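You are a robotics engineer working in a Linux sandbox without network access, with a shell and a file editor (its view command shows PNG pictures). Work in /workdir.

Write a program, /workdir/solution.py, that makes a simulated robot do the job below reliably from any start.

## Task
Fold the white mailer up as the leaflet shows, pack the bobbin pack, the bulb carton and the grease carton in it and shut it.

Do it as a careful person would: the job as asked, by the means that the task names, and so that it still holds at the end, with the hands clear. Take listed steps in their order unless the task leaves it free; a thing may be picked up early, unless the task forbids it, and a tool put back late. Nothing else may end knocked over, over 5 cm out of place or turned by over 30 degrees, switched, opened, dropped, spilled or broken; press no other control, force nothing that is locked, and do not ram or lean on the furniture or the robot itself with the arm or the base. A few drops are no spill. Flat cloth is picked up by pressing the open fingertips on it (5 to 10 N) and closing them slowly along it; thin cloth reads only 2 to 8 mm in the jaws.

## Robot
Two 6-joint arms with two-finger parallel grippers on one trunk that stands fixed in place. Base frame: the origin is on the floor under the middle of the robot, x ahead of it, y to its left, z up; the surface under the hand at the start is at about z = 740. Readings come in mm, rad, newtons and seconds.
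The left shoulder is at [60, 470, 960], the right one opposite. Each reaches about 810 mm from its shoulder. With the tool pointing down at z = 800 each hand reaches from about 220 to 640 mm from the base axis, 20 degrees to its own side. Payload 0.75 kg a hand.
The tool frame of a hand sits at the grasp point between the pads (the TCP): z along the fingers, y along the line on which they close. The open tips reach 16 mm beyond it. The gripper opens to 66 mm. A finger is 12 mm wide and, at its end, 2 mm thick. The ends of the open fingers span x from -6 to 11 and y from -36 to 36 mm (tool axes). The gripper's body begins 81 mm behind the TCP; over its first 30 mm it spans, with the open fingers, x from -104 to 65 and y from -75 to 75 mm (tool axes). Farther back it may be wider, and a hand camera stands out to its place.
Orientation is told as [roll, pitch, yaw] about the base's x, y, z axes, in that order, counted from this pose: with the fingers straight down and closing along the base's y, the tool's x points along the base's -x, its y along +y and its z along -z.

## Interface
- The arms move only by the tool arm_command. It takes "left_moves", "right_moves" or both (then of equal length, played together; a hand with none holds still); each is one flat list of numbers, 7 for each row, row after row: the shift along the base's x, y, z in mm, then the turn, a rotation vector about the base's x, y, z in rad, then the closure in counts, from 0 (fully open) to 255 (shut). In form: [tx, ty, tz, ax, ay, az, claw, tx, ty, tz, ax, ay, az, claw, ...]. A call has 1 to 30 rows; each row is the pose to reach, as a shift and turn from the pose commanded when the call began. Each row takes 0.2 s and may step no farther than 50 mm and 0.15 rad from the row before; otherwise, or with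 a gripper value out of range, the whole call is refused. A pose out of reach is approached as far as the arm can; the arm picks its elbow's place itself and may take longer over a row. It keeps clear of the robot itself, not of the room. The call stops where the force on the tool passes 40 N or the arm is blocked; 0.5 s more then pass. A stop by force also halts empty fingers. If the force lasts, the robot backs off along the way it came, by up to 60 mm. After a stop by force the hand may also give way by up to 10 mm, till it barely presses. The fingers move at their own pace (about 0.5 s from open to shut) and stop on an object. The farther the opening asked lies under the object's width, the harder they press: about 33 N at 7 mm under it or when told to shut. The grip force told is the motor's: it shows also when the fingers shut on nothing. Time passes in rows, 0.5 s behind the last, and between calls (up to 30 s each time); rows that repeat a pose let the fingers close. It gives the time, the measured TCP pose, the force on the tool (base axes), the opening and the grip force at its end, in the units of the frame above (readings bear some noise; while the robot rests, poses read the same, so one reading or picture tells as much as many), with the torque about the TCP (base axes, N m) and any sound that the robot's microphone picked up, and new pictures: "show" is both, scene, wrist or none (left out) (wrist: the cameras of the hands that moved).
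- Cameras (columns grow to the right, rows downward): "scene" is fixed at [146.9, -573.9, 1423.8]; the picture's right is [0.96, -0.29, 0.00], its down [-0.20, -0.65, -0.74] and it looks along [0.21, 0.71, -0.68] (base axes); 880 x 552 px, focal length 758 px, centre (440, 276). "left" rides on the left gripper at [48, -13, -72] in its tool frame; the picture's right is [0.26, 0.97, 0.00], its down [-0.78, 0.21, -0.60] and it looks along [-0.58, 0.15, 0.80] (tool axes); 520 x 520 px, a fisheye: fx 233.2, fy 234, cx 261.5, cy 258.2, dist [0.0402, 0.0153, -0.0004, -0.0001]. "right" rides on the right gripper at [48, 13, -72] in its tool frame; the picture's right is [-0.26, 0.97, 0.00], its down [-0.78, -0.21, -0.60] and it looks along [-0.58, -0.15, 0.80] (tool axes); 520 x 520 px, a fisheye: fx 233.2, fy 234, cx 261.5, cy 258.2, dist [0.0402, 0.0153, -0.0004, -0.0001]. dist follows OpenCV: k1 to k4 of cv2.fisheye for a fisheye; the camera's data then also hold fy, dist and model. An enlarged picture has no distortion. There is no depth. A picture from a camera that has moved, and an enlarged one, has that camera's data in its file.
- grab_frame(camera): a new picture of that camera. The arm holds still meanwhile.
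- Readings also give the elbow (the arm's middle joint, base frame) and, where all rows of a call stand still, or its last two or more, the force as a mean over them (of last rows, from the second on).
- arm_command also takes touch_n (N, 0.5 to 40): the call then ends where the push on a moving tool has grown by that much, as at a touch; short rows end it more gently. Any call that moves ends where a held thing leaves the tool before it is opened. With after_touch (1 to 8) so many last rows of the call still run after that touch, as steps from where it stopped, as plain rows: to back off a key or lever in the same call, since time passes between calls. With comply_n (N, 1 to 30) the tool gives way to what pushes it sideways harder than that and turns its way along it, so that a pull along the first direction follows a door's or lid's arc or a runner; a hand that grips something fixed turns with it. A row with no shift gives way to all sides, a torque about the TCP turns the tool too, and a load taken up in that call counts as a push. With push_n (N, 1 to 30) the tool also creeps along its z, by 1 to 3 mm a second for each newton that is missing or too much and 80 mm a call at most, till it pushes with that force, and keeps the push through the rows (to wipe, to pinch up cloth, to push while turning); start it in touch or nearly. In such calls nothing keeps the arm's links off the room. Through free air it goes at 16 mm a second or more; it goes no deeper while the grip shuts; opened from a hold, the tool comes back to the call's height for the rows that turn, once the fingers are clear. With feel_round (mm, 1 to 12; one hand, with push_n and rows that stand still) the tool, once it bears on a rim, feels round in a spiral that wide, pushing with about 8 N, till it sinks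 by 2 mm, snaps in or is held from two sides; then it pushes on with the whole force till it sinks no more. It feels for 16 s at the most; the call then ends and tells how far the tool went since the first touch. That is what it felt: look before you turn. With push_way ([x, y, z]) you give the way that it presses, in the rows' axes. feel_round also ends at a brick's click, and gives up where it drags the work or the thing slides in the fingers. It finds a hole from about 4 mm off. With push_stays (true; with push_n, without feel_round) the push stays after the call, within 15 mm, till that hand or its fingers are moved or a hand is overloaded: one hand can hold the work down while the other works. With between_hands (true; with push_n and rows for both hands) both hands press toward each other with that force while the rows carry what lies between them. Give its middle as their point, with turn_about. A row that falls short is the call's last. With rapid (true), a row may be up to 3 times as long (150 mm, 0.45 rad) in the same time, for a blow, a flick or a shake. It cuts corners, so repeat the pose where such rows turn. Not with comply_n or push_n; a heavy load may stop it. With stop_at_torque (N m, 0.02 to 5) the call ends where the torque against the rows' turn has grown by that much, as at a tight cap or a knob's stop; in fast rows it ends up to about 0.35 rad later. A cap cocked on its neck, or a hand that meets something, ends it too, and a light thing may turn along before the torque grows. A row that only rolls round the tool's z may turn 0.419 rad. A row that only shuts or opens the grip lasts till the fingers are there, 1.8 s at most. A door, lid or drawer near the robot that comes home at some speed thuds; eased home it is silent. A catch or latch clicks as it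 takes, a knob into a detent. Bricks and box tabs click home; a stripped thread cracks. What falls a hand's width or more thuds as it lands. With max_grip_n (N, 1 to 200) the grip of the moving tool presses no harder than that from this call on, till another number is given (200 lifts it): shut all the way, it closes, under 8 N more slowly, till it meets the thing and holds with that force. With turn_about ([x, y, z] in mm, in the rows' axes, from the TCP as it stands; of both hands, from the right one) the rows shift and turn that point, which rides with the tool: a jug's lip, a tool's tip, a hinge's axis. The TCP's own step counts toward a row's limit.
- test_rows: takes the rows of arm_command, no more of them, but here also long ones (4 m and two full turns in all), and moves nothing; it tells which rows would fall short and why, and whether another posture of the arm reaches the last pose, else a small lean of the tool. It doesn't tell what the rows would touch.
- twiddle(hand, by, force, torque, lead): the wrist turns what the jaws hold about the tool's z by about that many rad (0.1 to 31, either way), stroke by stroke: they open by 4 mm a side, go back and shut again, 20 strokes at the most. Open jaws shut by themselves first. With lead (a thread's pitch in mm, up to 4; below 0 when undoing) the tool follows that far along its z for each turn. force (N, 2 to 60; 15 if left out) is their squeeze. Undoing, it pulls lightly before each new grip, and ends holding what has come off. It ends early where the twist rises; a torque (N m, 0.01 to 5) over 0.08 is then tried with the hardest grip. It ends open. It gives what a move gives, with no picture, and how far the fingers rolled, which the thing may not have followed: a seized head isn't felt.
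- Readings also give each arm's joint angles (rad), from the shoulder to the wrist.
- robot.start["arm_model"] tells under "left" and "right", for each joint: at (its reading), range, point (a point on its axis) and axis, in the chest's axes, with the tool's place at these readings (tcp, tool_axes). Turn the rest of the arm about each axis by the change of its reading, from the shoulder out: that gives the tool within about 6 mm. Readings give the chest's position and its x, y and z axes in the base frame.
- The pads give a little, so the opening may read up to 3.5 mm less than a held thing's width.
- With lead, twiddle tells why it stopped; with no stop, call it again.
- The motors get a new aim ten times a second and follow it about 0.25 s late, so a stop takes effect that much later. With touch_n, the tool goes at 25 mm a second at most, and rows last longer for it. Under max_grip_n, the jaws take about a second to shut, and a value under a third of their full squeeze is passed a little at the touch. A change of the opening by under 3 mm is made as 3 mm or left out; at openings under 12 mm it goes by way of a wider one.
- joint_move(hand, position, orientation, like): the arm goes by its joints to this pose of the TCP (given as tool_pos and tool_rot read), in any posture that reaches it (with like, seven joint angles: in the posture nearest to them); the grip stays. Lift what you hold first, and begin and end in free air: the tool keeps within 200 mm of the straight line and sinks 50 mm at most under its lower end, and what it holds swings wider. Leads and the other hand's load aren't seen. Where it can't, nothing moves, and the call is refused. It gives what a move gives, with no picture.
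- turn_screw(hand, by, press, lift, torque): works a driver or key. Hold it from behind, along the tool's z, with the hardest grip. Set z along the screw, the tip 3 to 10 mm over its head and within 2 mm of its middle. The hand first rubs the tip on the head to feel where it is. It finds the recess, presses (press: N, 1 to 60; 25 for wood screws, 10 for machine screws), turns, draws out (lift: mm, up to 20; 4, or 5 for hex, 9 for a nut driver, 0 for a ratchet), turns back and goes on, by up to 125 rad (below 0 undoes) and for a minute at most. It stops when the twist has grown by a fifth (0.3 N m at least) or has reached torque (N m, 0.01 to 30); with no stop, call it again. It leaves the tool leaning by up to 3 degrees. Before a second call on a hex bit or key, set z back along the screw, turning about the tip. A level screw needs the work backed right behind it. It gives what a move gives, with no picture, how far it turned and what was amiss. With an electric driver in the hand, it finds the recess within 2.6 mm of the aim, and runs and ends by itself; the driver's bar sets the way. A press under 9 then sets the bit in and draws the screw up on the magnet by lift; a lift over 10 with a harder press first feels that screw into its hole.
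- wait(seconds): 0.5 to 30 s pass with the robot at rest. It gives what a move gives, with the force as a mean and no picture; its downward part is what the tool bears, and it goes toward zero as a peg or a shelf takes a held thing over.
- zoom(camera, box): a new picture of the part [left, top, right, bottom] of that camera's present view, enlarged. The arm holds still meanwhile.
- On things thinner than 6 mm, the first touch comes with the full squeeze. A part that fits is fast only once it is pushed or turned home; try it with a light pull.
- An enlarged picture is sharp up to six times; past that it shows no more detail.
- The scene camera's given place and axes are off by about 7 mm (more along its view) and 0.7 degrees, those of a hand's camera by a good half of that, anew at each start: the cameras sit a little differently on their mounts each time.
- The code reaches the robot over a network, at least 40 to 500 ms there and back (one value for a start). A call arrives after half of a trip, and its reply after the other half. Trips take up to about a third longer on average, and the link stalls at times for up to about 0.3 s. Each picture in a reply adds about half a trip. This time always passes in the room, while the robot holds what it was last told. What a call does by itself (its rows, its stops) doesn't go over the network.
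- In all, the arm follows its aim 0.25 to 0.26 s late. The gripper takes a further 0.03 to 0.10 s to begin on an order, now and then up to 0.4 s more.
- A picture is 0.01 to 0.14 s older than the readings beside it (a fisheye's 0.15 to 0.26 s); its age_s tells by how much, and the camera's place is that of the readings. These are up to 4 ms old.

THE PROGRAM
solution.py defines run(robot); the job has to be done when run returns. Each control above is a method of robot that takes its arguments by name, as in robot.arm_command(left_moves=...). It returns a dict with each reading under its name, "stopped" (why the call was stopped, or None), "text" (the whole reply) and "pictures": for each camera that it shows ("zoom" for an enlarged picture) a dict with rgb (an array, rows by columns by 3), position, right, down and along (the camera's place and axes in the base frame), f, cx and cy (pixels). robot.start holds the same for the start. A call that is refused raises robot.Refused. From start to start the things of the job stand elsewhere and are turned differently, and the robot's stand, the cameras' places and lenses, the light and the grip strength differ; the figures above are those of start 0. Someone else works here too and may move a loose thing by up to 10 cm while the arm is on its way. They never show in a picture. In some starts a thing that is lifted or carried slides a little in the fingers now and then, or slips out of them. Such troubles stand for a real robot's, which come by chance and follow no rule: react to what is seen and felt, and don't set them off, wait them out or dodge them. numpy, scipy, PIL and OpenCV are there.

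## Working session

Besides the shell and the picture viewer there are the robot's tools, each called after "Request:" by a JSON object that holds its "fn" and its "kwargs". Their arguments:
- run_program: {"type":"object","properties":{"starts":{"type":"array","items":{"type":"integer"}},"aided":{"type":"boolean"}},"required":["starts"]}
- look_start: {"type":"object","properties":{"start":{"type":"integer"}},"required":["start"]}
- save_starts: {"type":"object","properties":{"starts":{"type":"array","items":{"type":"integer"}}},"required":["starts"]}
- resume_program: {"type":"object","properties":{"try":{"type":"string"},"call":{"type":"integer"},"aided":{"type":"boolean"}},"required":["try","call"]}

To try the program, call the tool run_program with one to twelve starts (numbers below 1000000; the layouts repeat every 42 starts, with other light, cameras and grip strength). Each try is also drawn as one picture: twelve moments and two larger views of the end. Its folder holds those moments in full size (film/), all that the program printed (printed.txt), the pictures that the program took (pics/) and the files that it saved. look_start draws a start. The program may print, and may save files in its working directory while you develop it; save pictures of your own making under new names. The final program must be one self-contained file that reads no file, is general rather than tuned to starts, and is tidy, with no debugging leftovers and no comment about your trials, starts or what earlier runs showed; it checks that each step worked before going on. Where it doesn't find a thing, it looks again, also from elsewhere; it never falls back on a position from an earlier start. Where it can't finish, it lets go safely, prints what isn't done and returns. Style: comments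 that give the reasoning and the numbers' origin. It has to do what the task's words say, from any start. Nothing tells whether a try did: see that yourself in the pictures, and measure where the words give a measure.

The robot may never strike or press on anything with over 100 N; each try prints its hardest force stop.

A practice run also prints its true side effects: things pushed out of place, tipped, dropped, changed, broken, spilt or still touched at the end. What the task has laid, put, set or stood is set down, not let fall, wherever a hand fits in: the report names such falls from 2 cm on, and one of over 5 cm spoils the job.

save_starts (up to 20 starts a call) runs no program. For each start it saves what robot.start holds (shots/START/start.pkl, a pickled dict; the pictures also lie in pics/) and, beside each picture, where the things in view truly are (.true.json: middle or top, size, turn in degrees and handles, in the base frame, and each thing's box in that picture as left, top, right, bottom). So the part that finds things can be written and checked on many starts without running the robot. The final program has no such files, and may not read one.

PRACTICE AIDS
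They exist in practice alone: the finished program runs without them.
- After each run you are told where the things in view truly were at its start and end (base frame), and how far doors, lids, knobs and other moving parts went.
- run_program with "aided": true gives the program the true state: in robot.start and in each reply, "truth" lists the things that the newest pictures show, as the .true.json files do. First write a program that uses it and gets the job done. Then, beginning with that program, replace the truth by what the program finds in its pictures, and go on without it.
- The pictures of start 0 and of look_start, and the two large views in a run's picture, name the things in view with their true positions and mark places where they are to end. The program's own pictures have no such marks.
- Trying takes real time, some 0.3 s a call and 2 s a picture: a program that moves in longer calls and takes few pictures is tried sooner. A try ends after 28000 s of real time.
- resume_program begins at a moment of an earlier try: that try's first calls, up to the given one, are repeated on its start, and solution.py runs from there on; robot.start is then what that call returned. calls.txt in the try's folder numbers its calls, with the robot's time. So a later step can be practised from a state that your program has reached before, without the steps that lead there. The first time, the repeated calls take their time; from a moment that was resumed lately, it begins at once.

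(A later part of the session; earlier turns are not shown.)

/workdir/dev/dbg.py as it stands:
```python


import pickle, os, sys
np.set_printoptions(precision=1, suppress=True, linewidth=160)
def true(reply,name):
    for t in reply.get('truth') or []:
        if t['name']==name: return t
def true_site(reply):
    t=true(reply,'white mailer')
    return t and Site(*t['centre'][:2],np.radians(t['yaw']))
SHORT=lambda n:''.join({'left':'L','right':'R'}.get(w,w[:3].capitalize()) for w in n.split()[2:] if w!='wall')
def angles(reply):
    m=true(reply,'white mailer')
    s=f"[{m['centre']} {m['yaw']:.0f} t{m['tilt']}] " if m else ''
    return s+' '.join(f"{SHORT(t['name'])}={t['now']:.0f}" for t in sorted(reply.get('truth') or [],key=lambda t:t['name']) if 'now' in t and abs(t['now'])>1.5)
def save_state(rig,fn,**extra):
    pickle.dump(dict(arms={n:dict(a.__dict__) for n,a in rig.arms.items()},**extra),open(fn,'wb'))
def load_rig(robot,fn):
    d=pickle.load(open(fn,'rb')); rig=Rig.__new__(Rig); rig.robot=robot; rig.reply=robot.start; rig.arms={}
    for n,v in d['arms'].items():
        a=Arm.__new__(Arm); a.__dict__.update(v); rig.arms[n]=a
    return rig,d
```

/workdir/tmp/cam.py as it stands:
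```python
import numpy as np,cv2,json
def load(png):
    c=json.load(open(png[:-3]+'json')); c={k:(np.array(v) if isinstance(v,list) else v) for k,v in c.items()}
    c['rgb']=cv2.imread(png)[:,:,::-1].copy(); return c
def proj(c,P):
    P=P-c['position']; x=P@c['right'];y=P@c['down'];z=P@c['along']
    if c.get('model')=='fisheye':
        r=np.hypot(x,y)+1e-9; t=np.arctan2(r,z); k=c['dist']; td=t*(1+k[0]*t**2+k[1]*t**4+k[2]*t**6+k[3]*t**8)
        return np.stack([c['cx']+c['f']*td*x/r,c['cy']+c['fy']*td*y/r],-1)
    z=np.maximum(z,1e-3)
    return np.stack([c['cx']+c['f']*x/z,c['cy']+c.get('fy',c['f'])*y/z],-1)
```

View /workdir/tmp/m.png

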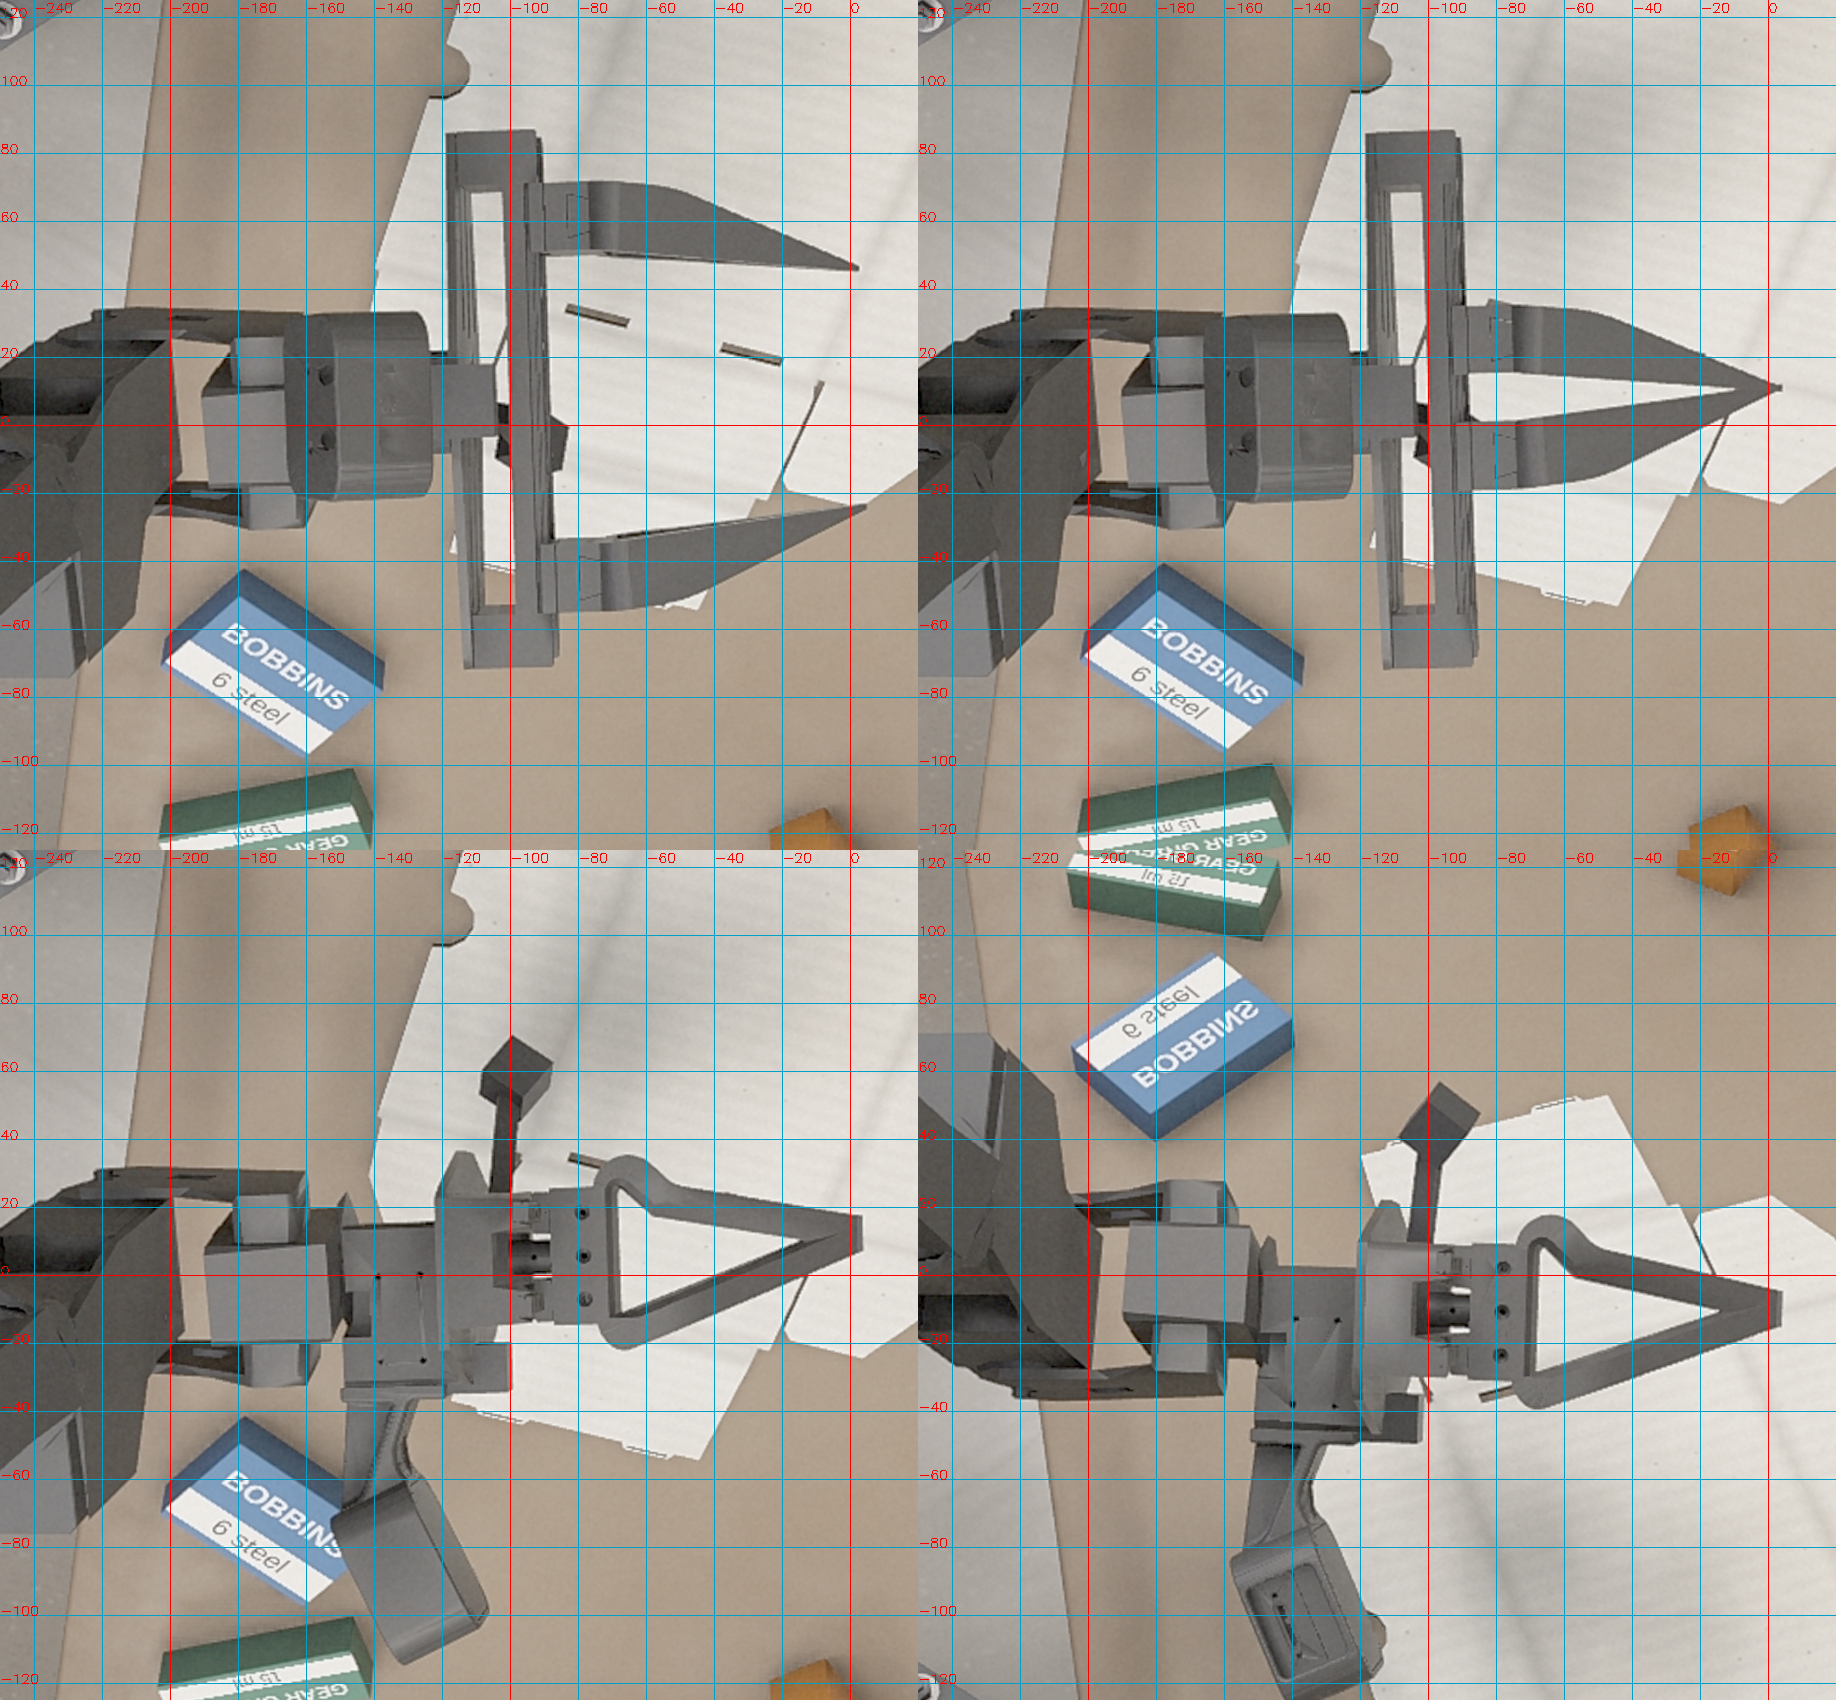

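```bash
cd /workdir && ls -la . dev tmp runs | head -120 && cat b.sh && wc -l dev/*.py
```

```text
.:
total 56
drwxr-xr-x  8 agent agent  4096 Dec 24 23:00 .
drwxr-xr-x 22 root  root   4096 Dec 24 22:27 ..
-rwxr-xr-x  1 agent agent   148 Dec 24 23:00 b.sh
drwxr-xr-x  2 agent agent  4096 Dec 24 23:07 dev
drwxr-xr-x  2 agent agent  4096 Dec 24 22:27 pics
drwxr-xr-x 15 agent agent  4096 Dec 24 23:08 runs
drwxr-xr-x 48 agent agent  4096 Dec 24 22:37 shots
-rw-r--r--  1 agent agent 19633 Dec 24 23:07 solution.py
drwxr-xr-x  3 agent agent  4096 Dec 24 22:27 start0
drwxr-xr-x  2 agent agent  4096 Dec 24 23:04 tmp

dev:
total 68
drwxr-xr-x 2 agent agent  4096 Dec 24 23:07 .
drwxr-xr-x 8 agent agent  4096 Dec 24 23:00 ..
-rw-r--r-- 1 agent agent  1465 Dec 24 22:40 base0.py
-rw-r--r-- 1 agent agent  1071 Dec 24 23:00 dbg.py
-rw-r--r-- 1 agent agent  1071 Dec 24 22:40 e1.py
-rw-r--r-- 1 agent agent   950 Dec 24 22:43 e2.py
-rw-r--r-- 1 agent agent  1347 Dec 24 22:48 e3.py
-rw-r--r-- 1 agent agent  1420 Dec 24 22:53 e4.py
-rw-r--r-- 1 agent agent  1351 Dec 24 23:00 e5.py
-rw-r--r-- 1 agent agent  1307 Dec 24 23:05 e6.py
-rw-r--r-- 1 agent agent   731 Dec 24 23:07 e7.py
-rw-r--r-- 1 agent agent 11069 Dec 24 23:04 p1_core.py
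-rw-r--r-- 1 agent agent  6762 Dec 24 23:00 p2_vision.py
-rw-r--r-- 1 agent agent  3242 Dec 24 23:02 st39.pkl

runs:
total 60
drwxr-xr-x 15 agent agent 4096 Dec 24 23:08 .
drwxr-xr-x  8 agent agent 4096 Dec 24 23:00 ..
drwxr-xr-x  3 agent agent 4096 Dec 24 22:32 002_start1
drwxr-xr-x  4 agent agent 4096 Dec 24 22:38 005_start1
drwxr-xr-x  4 agent agent 4096 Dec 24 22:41 006_start1
drwxr-xr-x  4 agent agent 4096 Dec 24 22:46 007_start39
drwxr-xr-x  4 agent agent 4096 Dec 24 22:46 007_start9
drwxr-xr-x  4 agent agent 4096 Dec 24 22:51 008_start1
drwxr-xr-x  4 agent agent 4096 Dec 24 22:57 009_start3
drwxr-xr-x  4 agent agent 4096 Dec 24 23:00 010_start39
drwxr-xr-x  4 agent agent 4096 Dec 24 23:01 011_start39
drwxr-xr-x  4 agent agent 4096 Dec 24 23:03 012_start39
drwxr-xr-x  4 agent agent 4096 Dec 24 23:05 013_start39
drwxr-xr-x  4 agent agent 4096 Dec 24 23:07 014_start39
drwxr-xr-x  4 agent agent 4096 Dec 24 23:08 015_start1

tmp:
total 6080
drwxr-xr-x 2 agent agent    4096 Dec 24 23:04 .
drwxr-xr-x 8 agent agent    4096 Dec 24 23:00 ..
-rw-r--r-- 1 agent agent     902 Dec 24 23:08 a.py
-rw-r--r-- 1 agent agent   77974 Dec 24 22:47 cal.pkl
-rw-r--r-- 1 agent agent     612 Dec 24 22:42 cam.py
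-rw-r--r-- 1 agent agent    4423 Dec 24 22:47 fit0.py
-rw-r--r-- 1 agent agent    1973 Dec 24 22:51 fr.py
-rw-r--r-- 1 agent agent     805 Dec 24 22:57 fr2.py
-rw-r--r-- 1 agent agent    1052 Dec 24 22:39 geo.py
-rw-r--r-- 1 agent agent    2681 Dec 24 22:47 kin.py
-rw-r--r-- 1 agent agent   12798 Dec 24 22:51 left.png
-rw-r--r-- 1 agent agent     673 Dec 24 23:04 lib.py
-rw-r--r-- 1 agent agent 3668017 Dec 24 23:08 m.png
-rw-r--r-- 1 agent agent     793 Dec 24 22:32 mosaic.py
-rw-r--r-- 1 agent agent   11914 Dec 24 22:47 o.txt
-rw-r--r-- 1 agent agent 1515218 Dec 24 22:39 r.png
-rw-r--r-- 1 agent agent     595 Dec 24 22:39 rect.py
-rw-r--r-- 1 agent agent   12690 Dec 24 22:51 right.png
-rw-r--r-- 1 agent agent  859047 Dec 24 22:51 z.png
#!/bin/bash
cd /workdir; cat dev/p[0-9]_*.py dev/dbg.py "$@" > solution.py; python3 -c "import ast;ast.parse(open('solution.py').read())"; date +%T
   27 dev/base0.py
   22 dev/dbg.py
   17 dev/e1.py
   18 dev/e2.py
   26 dev/e3.py
   24 dev/e4.py
   19 dev/e5.py
   23 dev/e6.py
   12 dev/e7.py
  254 dev/p1_core.py
  144 dev/p2_vision.py
  586 total
```

```bash
cd /workdir && cat dev/p1_core.py
```

```text
import cv2
import numpy as np
from scipy.ndimage import map_coordinates
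from scipy.optimize import least_squares
from scipy.spatial.transform import Rotation

HANDS = ("left", "right")
X, Y, Z = np.eye(3)


# ---------------------------------------------------------------- geometry

def vec(*values):
    return np.array(values, float)


def unit(v):
    return np.asarray(v, float) / np.linalg.norm(v)


def turn(v):
    """Rotation matrix of a rotation vector (Rodrigues)."""
    angle = np.sqrt(v[0] * v[0] + v[1] * v[1] + v[2] * v[2])
    if angle < 1e-12:
        return np.eye(3)
    k = np.array([[0, -v[2], v[1]], [v[2], 0, -v[0]], [-v[1], v[0], 0]]) / angle
    return np.eye(3) + np.sin(angle) * k + (1 - np.cos(angle)) * (k @ k)


def about(axis, degrees):
    return turn(unit(axis) * np.radians(degrees))


def rotvec(matrix):
    return Rotation.from_matrix(matrix).as_rotvec()


def tool_axes(reading):
    """Columns: the tool's x, y, z for a [roll, pitch, yaw] reading."""
    return Rotation.from_euler("xyz", reading).as_matrix() @ np.diag([-1.0, 1.0, -1.0])


def camera_axes(picture):
    axes = np.column_stack([picture[k] for k in ("right", "down", "along")])
    return Rotation.from_matrix(axes).as_matrix()


def pointing(way, side):
    """Tool axes with the fingers along `way` and the camera toward `side`."""
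    z = unit(way)
    x = unit(side - z * (z @ side))
    return np.column_stack([x, np.cross(z, x), z])


# ---------------------------------------------------------------- arms

class Unfinished(Exception):
    """A step failed and could not be mended."""


JOINTS = [0, 1, 3, 4, 5, 6]      # the third of the seven readings is a dummy
TIP = vec(2.3, 0, 16)
SLACK = vec(4.5, 10, 7, 2.5, 2, 5.5) * 1e-3
SAG = vec(0, 2.75, 2.9, 11.5, 11.5, 14) * 1e-3


class Arm:
    """One arm: its chain, its calibration and what it was last told."""

    def __init__(self, name, start):
        model = start["arm_model"][name]
        chest = vec(*start["chest position"])
        self.name = name
        self.rest = vec(*model["at"])[JOINTS]
        self.limits = np.array(model["range"])[JOINTS]
        self.points = np.array(model["point"])[JOINTS] + chest
        self.axes = np.array([unit(model["axis"][j]) for j in JOINTS])
        self.tcp = vec(*model["tcp"]) + chest
        self.frame = Rotation.from_matrix(np.array(model["tool_axes"]).T).as_matrix()
        self.offsets = np.zeros(6)       # true joint angles less the readings
        self.mount = np.zeros(6)         # the camera's shift and turn, tool axes
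        self.gap = start[name + "_grip_width"]
        self.q = self.rest.copy()
        self.read(start)
        self.lag = np.zeros(6)           # where in its slack each joint's command stands
        self.order = self.q + self.sag(self.q)
        self.aim = self.q.copy()         # where the last path was to end
        picture = start["pictures"][name]
        _, _, tcp, rot = self.chain(self.q)
        self.lens = (rot.T @ (picture["position"] - tcp), rot.T @ camera_axes(picture))

    def chain(self, q):
        """Joint points, joint axes, TCP and tool axes at the angles q."""
        rot, shift = np.eye(3), np.zeros(3)
        points, axes = np.empty((6, 3)), np.empty((6, 3))
        for j in range(6):
            points[j], axes[j] = rot @ self.points[j] + shift, rot @ self.axes[j]
            rot = rot @ turn(self.axes[j] * (q[j] - self.rest[j]))
            shift = points[j] - rot @ self.points[j]
        return points, axes, rot @ self.tcp + shift, rot @ self.frame

    def solve(self, tcp, rot, q):
        """Joint angles near q for a TCP pose, or None."""
        for _ in range(40):
            points, axes, at, now = self.chain(q)
            miss = np.r_[(tcp - at) / 200, rotvec(rot @ now.T)]
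            if np.abs(miss).max() < 2e-5:
                return q
            jac = np.vstack([np.cross(axes, at - points).T / 200, axes.T])
            step = np.linalg.solve(jac.T @ jac + 1e-6 * np.eye(6), jac.T @ miss)
            q = q + step * min(1, 0.3 / np.abs(step).max())
        return None

    def load(self, q):
        points, axes, tcp, rot = self.chain(q)
        masses = [(1, 0.79, points[1] + 0.75 * (points[2] - points[1])),
                  (2, 0.32, (points[2] + points[3]) / 2), (3, 0.41, (points[3] + points[4]) / 2),
                  (5, 0.70, tcp + rot @ vec(-20, 0, -100))]
        return vec(*[sum(np.cross(at - points[j], vec(0, 0, -9.81e-3 * kg)) @ axes[j]
                         for last, kg, at in masses if last >= j) for j in range(6)])

    def sag(self, q):
        return -SAG * self.load(q)

    def read(self, reply):
        """Joint angles from the TCP reading, which is finer than their own."""
        coarse = vec(*reply[self.name + "_joint angles"])[JOINTS]
        points, axes, tcp, rot = self.chain(coarse)
        miss = vec(*reply[self.name + "_tool_pos"]) - tcp
        jac = np.cross(axes, tcp - points).T
        self.q = coarse + jac.T @ np.linalg.solve(jac @ jac.T + 100 * np.eye(3), miss)
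        self.width = reply[self.name + "_grip_width"]
        self.force = vec(*reply[self.name + "_wrist_force"])

    def pose(self, q=None):
        """True place of the fingertips and true tool axes."""
        _, _, tcp, rot = self.chain((self.q if q is None else q) + self.offsets)
        return tcp + rot @ TIP, rot

    def angles(self, tip, rot, near):
        """Joint readings that put the fingertips there."""
        q = self.solve(tip - rot @ TIP, rot, near + self.offsets)
        if q is None:
            raise Unfinished(f"the {self.name} arm cannot reach {np.round(tip)}")
        return q - self.offsets

    def camera(self, q, offsets=None, mount=None):
        """True place and axes of the hand's camera."""
        offsets = self.offsets if offsets is None else offsets
        mount = self.mount if mount is None else mount
        _, _, tcp, rot = self.chain(q + offsets)
        return tcp + rot @ (self.lens[0] + mount[:3]), rot @ turn(mount[3:]) @ self.lens[1]

    def rows(self, angles, gaps):
        """Rows of one call that lead the joints through `angles`."""
        _, _, tcp0, rot0 = self.chain(self.order)
        rows = []
        for q, gap in zip(angles, gaps):
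            self.lag = np.clip(self.lag + 8 * (q - self.aim), -SLACK, SLACK)
            self.aim, self.gap = q, gap
            self.order = q + self.sag(q) + self.lag
            _, _, tcp, rot = self.chain(self.order)
            claw = np.clip(255 * (1 - gap / 66), 0, 255)
            rows += [*(tcp - tcp0), *rotvec(rot @ rot0.T), round(claw)]
        return [float(v) for v in rows]

    def take_stock(self, before):
        """After a free move: the command is whatever explains the readings."""
        moved = self.q - before
        lag = np.clip(self.order - self.sag(self.q) - self.q, -SLACK, SLACK)
        driven = (np.abs(moved) > 3e-3) & (np.abs(self.lag) >= SLACK)
        self.lag = np.where(driven, self.lag, lag)
        self.aim = self.q.copy()
        self.order = self.q + self.sag(self.q) + self.lag


class Rig:
    """Both arms, moved along paths of (fingertip place, tool axes, gap)."""

    def __init__(self, robot):
        self.robot = robot
        self.arms = {name: Arm(name, robot.start) for name in HANDS}
        self.reply = robot.start

    def note(self, reply):
        self.reply = reply
        for arm in self.arms.values():
            arm.read(reply)

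    def plan(self, paths, pace):
        """Cut the paths into rows of at most `pace` mm; hands keep in step."""
        plans = {name: ([], []) for name in paths}
        last = {name: (*self.arms[name].pose(self.arms[name].aim), self.arms[name].gap) for name in paths}
        for k in range(max(map(len, paths.values()))):
            goals = {name: path[min(k, len(path) - 1)] for name, path in paths.items()}
            swings = {name: rotvec(goals[name][1] @ last[name][1].T) for name in paths}
            count = max(max(np.linalg.norm(goals[name][0] - last[name][0]) / pace,
                            np.linalg.norm(swings[name]) / min(0.11, pace / 100)) for name in paths)
            count = max(1, int(np.ceil(count)))
            for name, (angles, gaps) in plans.items():
                arm, (tip, rot, gap), goal = self.arms[name], last[name], goals[name]
                for t in np.arange(1, count + 1) / count:
                    near = angles[-1] if angles else arm.aim
                    q = arm.angles(tip + t * (goal[0] - tip), turn(t * swings[name]) @ rot, near)
                    if np.abs(q - near).max() > 0.7 or (q < arm.limits[:, 0]).any() or (q > arm.limits[:, 1]).any():
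                        raise Unfinished(f"the {name} arm's joints do not allow the way to {np.round(goal[0])}")
                    angles.append(q)
                    gaps.append(gap + t * (goal[2] - gap))
            last = goals
        return plans

    def move(self, pace=35, batch=30, pressing=(), **options):
        """Follow left= and right= paths, correcting after each `batch` rows."""
        paths = {name: options.pop(name) for name in HANDS if name in options}
        paths = {name: path if isinstance(path, list) else [path] for name, path in paths.items()}
        plans = self.plan(paths, pace)
        for first in range(0, len(next(iter(plans.values()))[0]), batch):
            part = slice(first, first + batch)
            before = {name: self.arms[name].q for name in plans}
            rows = {name + "_moves": self.arms[name].rows(angles[part], gaps[part])
                    for name, (angles, gaps) in plans.items()}
            self.note(self.robot.arm_command(**rows, **options))
            stopped = self.reply["stopped"] or "out of reach" in self.reply["text"]
            for name in plans:
                if stopped or name not in pressing:
                    self.arms[name].take_stock(before[name])
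            if stopped:
                return False
        return True

    def settle(self, within=0.8, tries=4, **goals):
        """Nudge the hands onto their goals."""
        for _ in range(tries):
            off = {name: goal for name, goal in goals.items()
                   if np.linalg.norm(self.arms[name].pose()[0] - goal[0]) > within}
            if not off:
                break
            self.move(**off)

    def joint_move(self, name, goal, like=None):
        arm = self.arms[name]
        q = arm.angles(goal[0], goal[1], arm.q if like is None else like)
        order = q + arm.sag(q)
        _, _, tcp, rot = arm.chain(order)
        angles = Rotation.from_matrix(rot @ np.diag([-1.0, 1.0, -1.0])).as_euler("xyz")
        before = arm.q
        self.note(self.robot.joint_move(hand=name, position=tcp.tolist(), orientation=angles.tolist(),
                                        like=np.insert(order, 2, 0).tolist()))
        arm.order, arm.lag = order, np.zeros(6)
        arm.take_stock(before)

    def look(self, name):
        self.seen = self.robot.grab_frame(camera=name)
        return View(self.seen["pictures"][name], self.arms.get(name))
```

```bash
cd /workdir && cat dev/p2_vision.py dev/dbg.py dev/e5.py dev/e6.py tmp/lib.py
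```

```text
# ---------------------------------------------------------------- seeing

TABLE = 740.0
CARD = 3.0


class View:
    """A picture together with the camera that took it."""

    def __init__(self, picture, arm=None):
        self.picture, self.arm = picture, arm
        self.rgb = picture["rgb"].astype(np.float32)
        if arm is not None:
            rot = camera_axes(picture) @ arm.lens[1].T
            q = arm.solve(picture["position"] - rot @ arm.lens[0], rot, arm.q)
            self.q, self.width = arm.q.copy() if q is None else q, arm.width

    def camera(self):
        if self.arm is None:
            return self.picture["position"], camera_axes(self.picture)
        return self.arm.camera(self.q)

    def project(self, points, camera=None):
        place, axes = self.camera() if camera is None else camera
        p, local = self.picture, (points - place) @ axes
        if p.get("model") == "fisheye":
            radius = np.hypot(local[..., 0], local[..., 1]) + 1e-9
            angle = np.arctan2(radius, local[..., 2])
            scale = angle * np.polyval([*p["dist"][::-1], 1], angle ** 2) / radius
        else:
            scale = 1 / np.maximum(local[..., 2], 1e-3)
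        return np.stack([p["cx"] + p["f"] * scale * local[..., 0],
                         p["cy"] + p.get("fy", p["f"]) * scale * local[..., 1]], -1)

    def sample(self, channel, pixels):
        return map_coordinates(self.rgb[..., channel], [pixels[..., 1], pixels[..., 0]], order=1)


RIM = [[(11, -106), (80, -106)],
       [(81, -104.2), (104.5, -102.2), (129.3, -88), (129.3, -60)],
       [(137, -51.2), (193.4, -47.6), (193.4, -40)], [(193.4, -16), (193.4, 16)],
       [(193.4, 40), (193.4, 47.6), (137, 51.2)],
       [(129.3, 60), (129.3, 88), (104.5, 102.2), (81, 104.2)],
       [(115.7, 156), (115.7, 189.4), (73, 204.2)], [(67.3, 213), (67.3, 238)], [(48, 258), (0, 258)]]
SLOTS = [[(74.3, y), (74.3, y + 22.5), (78.5, y + 22.5), (78.5, y), (74.3, y)] for y in (17, -39.5)]


def rim_points(lines, step=4):
    """Points along the right half's lines and their mirror images, with outward normals."""
    points, normals = [], []
    for line in lines:
        for a, b in zip(np.array(line, float), np.array(line[1:], float)):
            count, way = max(1, int(np.linalg.norm(b - a) / step)), unit(b - a)
            for t in (np.arange(count) + 0.5) / count:
                x, y = a + t * (b - a)
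                points += [(x, y, CARD), (-x, y, CARD)]
                normals += [(way[1], -way[0], 0), (-way[1], -way[0], 0)]
    return np.array(points), np.array(normals)


class Site:
    """Where the mailer's bottom lies: x to its right, y toward its lid, z up from the table."""

    def __init__(self, x, y, yaw):
        self.values = vec(x, y, yaw)
        self.origin, self.rot = vec(x, y, TABLE), turn(Z * yaw)

    def world(self, points):
        return np.asarray(points, float) @ self.rot.T + self.origin

    def local(self, points):
        return (points - self.origin) @ self.rot

    def goal(self, tip, rot, gap):
        return self.world(tip), self.rot @ rot, gap


def find_edges(view, camera, points, normals, reach, holes=False):
    """Seek the step from white card to table across each point's edge."""
    pixels = view.project(points, camera)
    along = view.project(points + 0.5 * np.cross(normals, Z), camera) - pixels
    across = np.stack([-along[:, 1], along[:, 0]], 1) / np.linalg.norm(along, axis=1)[:, None]
    across *= np.sign(((view.project(points + 0.5 * normals, camera) - pixels) * across).sum(1))[:, None]
    steps = np.arange(-reach - 3, reach + 3.01, 0.5)
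    lines = pixels[:, None] + steps[None, :, None] * across[:, None]
    blue, red = view.sample(2, lines), view.sample(0, lines)
    drop, fits = np.zeros_like(blue), np.zeros(blue.shape, bool)
    drop[:, 2:-2] = blue[:, :-4] - blue[:, 4:]
    fits[:, 6:-6] = (blue[:, :-12] > 110) & ((red[:, 12:] > 70) | holes)
    best = (drop * fits * np.exp(-0.5 * (steps / reach) ** 2)).argmax(1).clip(1, len(steps) - 2)
    rows = np.arange(len(best))
    a, b, c = drop[rows, best - 1], drop[rows, best], drop[rows, best + 1]
    shift = steps[best] + 0.5 * np.clip(0.5 * (a - c) / np.minimum(a - 2 * b + c, -1e-6), -1, 1)
    found = fits[rows, best] & (b > 20)
    if view.arm is not None:
        found &= np.hypot(*(pixels - 260).T) < 255
    return found, (pixels + across * shift[:, None])[found], across[found]


def match_blank(view, site, reaches=(28, 20, 12, 8, 5, 3, 3)):
    """Pair the flat blank's rim with edges in the picture, letting the camera give way."""
    place, axes = view.camera()
    rim, slots = rim_points(RIM), rim_points(SLOTS)
    points, normals = np.vstack([rim[0], slots[0]]), np.vstack([rim[1], slots[1]])
    holes = np.arange(len(points)) >= len(rim[0])
    change = np.zeros(6)
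    for reach in reaches:
        used = ~holes | (reach <= 5)
        world = site.world(points[used])
        camera = place + change[:3], turn(change[3:]) @ axes
        found, pixels, across = find_edges(view, camera, world, normals[used] @ site.rot.T, reach, holes[used, None])

        def misses(c):
            seen = view.project(world[found], (place + c[:3], turn(c[3:]) @ axes))
            return np.r_[((seen - pixels) * across).sum(1), c[:3] / 30, c[3:] / 0.2]

        change = least_squares(misses, change, loss="cauchy", f_scale=max(reach / 4, 0.5),
                               x_scale=[1, 1, 1, 0.005, 0.005, 0.005]).x
    good = np.abs(misses(change)[:-6]) < 0.8
    if good.sum() < 70 or good.mean() < 0.7:
        return None
    return view, points[found][good], pixels[good], across[good]


def calibrate(arms, sites, matches):
    """Fit joint offsets, camera mounts and the blank's sites to all matches (site number, match)."""
    spread = np.tile(np.r_[np.radians([2, 1.5, 1.5, 4, 4, 4]), [3] * 3, np.radians([0.4] * 3)], 2)

    def misses(v):
        out = [v[:24] / spread]
        for number, (view, points, pixels, across) in matches:
            own = v[12 * HANDS.index(view.arm.name):][:12]
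            camera = view.arm.camera(view.q, own[:6], own[6:])
            seen = view.project(Site(*v[24 + 3 * number:][:3]).world(points), camera)
            out.append(((seen - pixels) * across).sum(1) * 0.7)
        return np.concatenate(out)

    first = np.concatenate([np.r_[arms[n].offsets, arms[n].mount] for n in HANDS] + [s.values for s in sites])
    fit = least_squares(misses, first, x_scale=np.r_[spread, np.tile([3, 3, 0.02], len(sites))])
    for k, name in enumerate(HANDS):
        arms[name].offsets, arms[name].mount = fit.x[12 * k:][:6], fit.x[12 * k + 6:][:6]
    return [Site(*values) for values in fit.x[24:].reshape(-1, 3)], np.sqrt(np.mean(fit.fun[24:] ** 2)) / 0.7


import pickle, os, sys
np.set_printoptions(precision=1, suppress=True, linewidth=160)
def true(reply,name):
    for t in reply.get('truth') or []:
        if t['name']==name: return t
def true_site(reply):
    t=true(reply,'white mailer')
    return t and Site(*t['centre'][:2],np.radians(t['yaw']))
SHORT=lambda n:''.join({'left':'L','right':'R'}.get(w,w[:3].capitalize()) for w in n.split()[2:] if w!='wall')
def angles(reply):
    m=true(reply,'white mailer')
    s=f"[{m['centre']} {m['yaw']:.0f} t{m['tilt']}] " if m else ''
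    return s+' '.join(f"{SHORT(t['name'])}={t['now']:.0f}" for t in sorted(reply.get('truth') or [],key=lambda t:t['name']) if 'now' in t and abs(t['now'])>1.5)
def save_state(rig,fn,**extra):
    pickle.dump(dict(arms={n:dict(a.__dict__) for n,a in rig.arms.items()},**extra),open(fn,'wb'))
def load_rig(robot,fn):
    d=pickle.load(open(fn,'rb')); rig=Rig.__new__(Rig); rig.robot=robot; rig.reply=robot.start; rig.arms={}
    for n,v in d['arms'].items():
        a=Arm.__new__(Arm); a.__dict__.update(v); rig.arms[n]=a
    return rig,d
def run(robot):
    rig=Rig(robot); site=true_site(robot.start); M=[]
    park={'left':(vec(300,380,950),pointing(-Z,-X),66),'right':(vec(300,-330,950),pointing(-Z,-X),66)}
    for name,s in(('left',1),('right',-1)):
        o=HANDS[1-HANDS.index(name)]; rig.move(**{o:park[o]})
        for (dx,dy,z),lean,roll in [((0,90,120),(0,0),0),((-20,110,90),(.35,0),50),((30,110,90),(-.35,0.0),110),((0,60,80),(0,.2),60),((30,130,90),(-.2,-.3),-30),((0,120,110),(.3,-.25),-70)]:
            p=vec(site.origin[0]+dx,s*dy+site.origin[1]-(40 if s<0 else 60),TABLE+z)
            g=(p,pointing(vec(lean[0],-s*(lean[1]+(.2 if s<0 else 0)),-1),about(Z,-s*roll)@-X),66)
            rig.move(**{name:g}); v=rig.look(name); m=match_blank(v,site)
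            print(name,rig.arms[name].pose()[0]-p,rig.arms[name].q,m and len(m[1]))
            if m: M.append((0,m))
    (site,),rms=calibrate(rig.arms,[site],M)
    print(site.values,np.degrees(site.values[2]),rms)
    for a in rig.arms.values(): print(np.degrees(a.offsets),a.mount[:3],np.degrees(a.mount[3:]))
    rig.move(right=(site.world([200,0,120]),pointing(-Z,-X),0))
    rig.move(left=(site.world([-40,0,80]),pointing(-Z,-X),0))
    rig.look('left');rig.look('right')
    save_state(rig,'st.pkl',site=site.values)
    pickle.dump([(m[0].arm.name,m[0].q,m[0].picture,m[1:]) for _,m in M],open('views.pkl','wb'))
def run(robot):
    rig,d=load_rig(robot,'/workdir/dev/st39.pkl'); site=Site(319.6,115.2,np.radians(-89.8)); L,R=rig.arms['left'],rig.arms['right']
    def rep(tag,h='right'):
        a=rig.arms[h]; print(tag,site.local(a.pose()[0]),a.force,angles(rig.reply))
    RL=pointing(vec(.3,0,-1),-Y)
    rig.move(left=site.goal([-10,80,20],RL,0))
    rig.move(left=site.goal([-10,80,-3],RL,0),pace=4,pressing=['left']); rep('press','left')
    RR=pointing(vec(-1,0,-1),-Y)
    rig.move(right=[site.goal([150,75,60],RR,0),site.goal([140,75,15],RR,0)])
    rig.settle(right=site.goal([140,75,8],RR,0)); rig.move(right=site.goal([138,75,-2],RR,0),pace=3,pressing=['right']); rep('touch')
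    z0=site.local(R.pose()[0])[2]; rig.look('right'); P=['right']
    for x in (134,130,127,124):
        rig.move(right=site.goal([x,75,z0-1],RR,0),pace=2,pressing=P); rep('in')
    rig.look('right')
    def at(a,r): 
        a=np.radians(a); return site.goal([80+r*np.cos(a),75,z0+r*np.sin(a)],RR,0)
    for a in (3,6,10,15,20,30):
        rig.move(right=at(a,44-a*.2),pace=2,pressing=P); rep(a)
    rig.look('right')
    for top in (45,70,90):
        rig.move(right=[at(a,38) for a in range(30,top+1,5)],pace=5); rep(top)
        rig.move(right=[at(a,38) for a in range(top,14,-5)],pace=5); rep('back')
    rig.look('right')
import sys,glob,json,pickle
sys.path.insert(0,'/workdir/tmp')
src=''.join(open(f).read() for f in sorted(glob.glob('/workdir/dev/p[0-9]_*.py')))+open('/workdir/dev/dbg.py').read()
exec(compile(src,'lib','exec'))
from mosaic import mosaic
from cam import load as loadpic
class Fake:
    def __init__(s,n): s.start=pickle.load(open(f'/workdir/shots/{n}/start.pkl','rb'))
def dots(im,uv,col,sc=1,r=1):
    for u in uv:
        if np.isfinite(u).all() and np.abs(u).max()<5000: cv2.circle(im,(int((u[0]+.5)*sc*16-8),int((u[1]+.5)*sc*16-8)),r*16,col,-1,cv2.LINE_AA,4)
def big(v,sc=3): return cv2.resize(v.picture['rgb'][:,:,::-1],None,fx=sc,fy=sc,interpolation=cv2.INTER_CUBIC)
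```

View /workdir/start0/pics/000_scene.png

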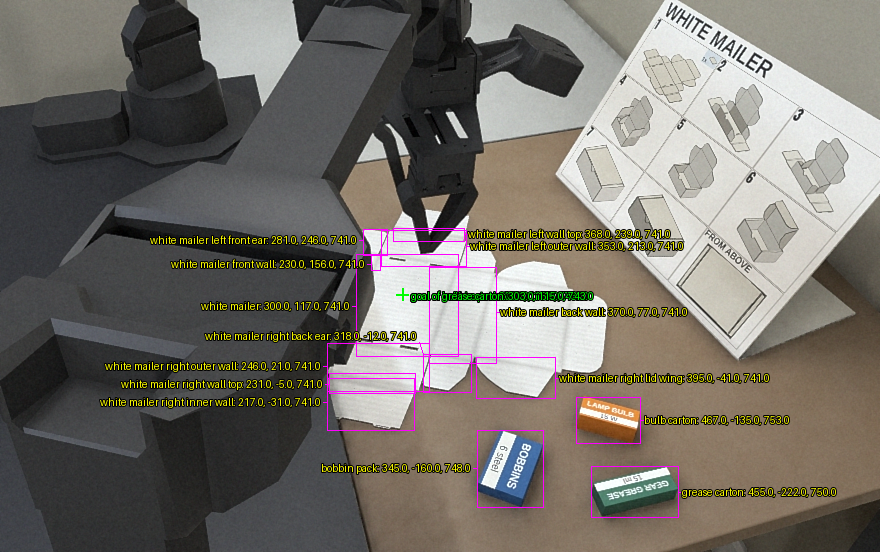

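```bash
cd /workdir && cat dev/e7.py; ls runs/015_start1 runs/015_start1/pics runs/014_start39 runs/014_start39/*/; cat runs/014_start39/printed.txt; cat tmp/a.py; cat tmp/mosaic.py
```

```text
def run(robot):
    rig=Rig(robot); rig.move(right=(vec(300.,-400,1000),pointing(-Z,-X),66))
    cam=robot.start['pictures']['scene']; z=-cam['right']; p=cam['position']+800*cam['along']+90*z
    x=cam['along']; R=np.c_[x,np.cross(z,x),z]
    rig.joint_move('left',(p,R,66),like=vec(1.2,.49,2.26,1.41,-1.5,.26))
    out=[]
    for x,c in((cam['along'],66),(cam['along'],0),(cam['down'],0),(-cam['down'],0)):
        R=np.c_[x,np.cross(z,x),z]
        if x@cam['down']<-.5: rig.move(left=(p,np.c_[cam['along'],np.cross(z,cam['along']),z],0))
        rig.move(left=[(p,R,c)]*4)
        out.append((robot.zoom(camera='scene',box=[320,146,600,406])['pictures']['zoom'],rig.arms['left'].pose()))
    pickle.dump(out,open('z.pkl','wb'))
runs/014_start39:
calls.txt
film
film.png
pics
printed.txt
solution.py

runs/014_start39/film/:
00_46s.png
01_53s.png
02_53s.png
03_58s.png
04_63s.png
05_68s.png
06_68s.png
07_73s.png
08_79s.png
09_86s.png
10_86s.png
11_86s.png

runs/014_start39/pics/:
039_right.json
039_right.png
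049_right.json
049_right.png
055_right.json
055_right.png
064_right.json
064_right.png
074_right.json
074_right.png

runs/015_start1:
calls.txt
film
film.png
pics
printed.txt
solution.py
z.pkl

runs/015_start1/pics:
000_left.json
000_left.png
000_right.json
000_right.png
000_scene.json
000_scene.png
005_zoom.json
005_zoom.png
007_zoom.json
007_zoom.png
010_zoom.json
010_zoom.png
014_zoom.json
014_zoom.png
press [-7.6 80.3  1.5] [-5.3  5.3  8.5] [[320.0, 115.0, 742.0] -90 t0] 
touch [135.3  80.1  16.8] [0.9 0.3 3.8] [[321.0, 113.0, 742.0] -90 t0] 
in [135.9  74.3  15.3] [-0.3  0.2 -2.9] [[321.0, 113.0, 742.0] -90 t0] 
in [133.8  75.1  16.4] [-6.7 -6.9  3.5] [[321.0, 113.0, 741.0] -90 t0] 
in [130.3  74.9  16.3] [-6.5 -7.6  3.9] [[321.0, 113.0, 741.0] -90 t0] 
in [127.8  74.9  16.6] [-6.  -7.2  3.4] [[321.0, 113.0, 741.0] -90 t0] 
3 [127.2  74.2  17.2] [ 1.1  0.  -5.6] [[321.0, 113.0, 741.0] -90 t0] 
6 [126.6  74.7  18.7] [-1.7 -1.1 -4.8] [[321.0, 113.0, 741.0] -90 t0] 
10 [125.8  74.5  21.2] [-1.  -1.8 -6.7] [[321.0, 113.0, 741.0] -90 t0] 
15 [124.8  74.5  25.1] [-0.4 -1.8 -6.3] [[321.0, 113.0, 741.0] -90 t0] 
20 [122.6  73.8  27.6] [-0.8 -2.1 -5.7] [[321.0, 113.0, 741.0] -90 t0] 
30 [117.8  73.6  32.5] [ 0.4 -0.6 -5.6] [[321.0, 113.0, 741.0] -90 t0] 
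45 [110.9  73.9  40.9] [-0.7 -1.4 -6.1] [[321.0, 113.0, 741.0] -90 t0] 
back [114.6  76.5  32.3] [1.  2.1 4. ] [[321.0, 113.0, 741.0] -90 t0] 
70 [95.6 74.  49.1] [-6.5 -6.9  2.2] [[321.0, 113.0, 741.0] -90 t0] 
back [115.4  76.4  29.3] [0.6 0.9 4.9] [[321.0, 113.0, 741.0] -90 t0] 
90 [81.3 74.3 53.6] [-7.2 -9.3  3.4] [[321.0, 113.0, 741.0] -90 t0] 
back [114.6  74.5  27.8] [1.1 1.4 3.1] [[321.0, 113.0, 741.0] -90 t0] 
from lib import *
out=pickle.load(open(sorted(glob.glob('/workdir/runs/*/z.pkl'))[-1],'rb')); ims=[]
for k,(pic,(p,R)) in enumerate(out):
    v=View(pic); U,W=np.meshgrid(np.arange(-250,20,1/3.4),np.arange(125,-125,-1/3.4)); ax=R[:,1] if k<2 else R[:,0]
    uv=v.project(p+U[...,None]*R[:,2]+W[...,None]*ax).astype('f4')
    im=cv2.remap(pic['rgb'][:,:,::-1],uv[...,0],uv[...,1],cv2.INTER_CUBIC); im=(255*(im/255)**.55).astype('u1')
    for u in range(-240,1,20):
        cv2.line(im,(int((u+250)*3.4),0),(int((u+250)*3.4),900),(0,0,255) if u%100==0 else (200,160,0),1); cv2.putText(im,str(u),(int((u+250)*3.4),12),0,.45,(0,0,255),1)
    for w in range(-120,121,20):
        cv2.line(im,(0,int((125-w)*3.4)),(950,int((125-w)*3.4)),(0,0,255) if w==0 else (200,160,0),1); cv2.putText(im,str(w),(0,int((125-w)*3.4)),0,.45,(0,0,255),1)
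    ims.append(im)
mosaic(ims,2,ims[0].shape[1],'/workdir/tmp/m.png')
import sys,cv2,numpy as np
def mosaic(files,cols,w,out,labels=None):
    ims=[]
    for i,f in enumerate(files):
        im=cv2.imread(f) if isinstance(f,str) else f
        h=int(im.shape[0]*w/im.shape[1])
        im=cv2.resize(im,(w,h),interpolation=cv2.INTER_AREA if w<im.shape[1] else cv2.INTER_CUBIC)
        if labels: cv2.putText(im,str(labels[i]),(5,18),0,0.55,(0,255,255),2)
        ims.append(im)
    H=max(i.shape[0] for i in ims)
    ims=[np.pad(i,((0,H-i.shape[0]),(0,0),(0,0))) for i in ims]
    while len(ims)%cols: ims.append(np.zeros_like(ims[0]))
    cv2.imwrite(out,np.vstack([np.hstack(ims[i:i+cols]) for i in range(0,len(ims),cols)]))
if __name__=='__main__':
    mosaic(sys.argv[4:],int(sys.argv[2]),int(sys.argv[3]),sys.argv[1],[f.split('/')[-1] for f in sys.argv[4:]])
```

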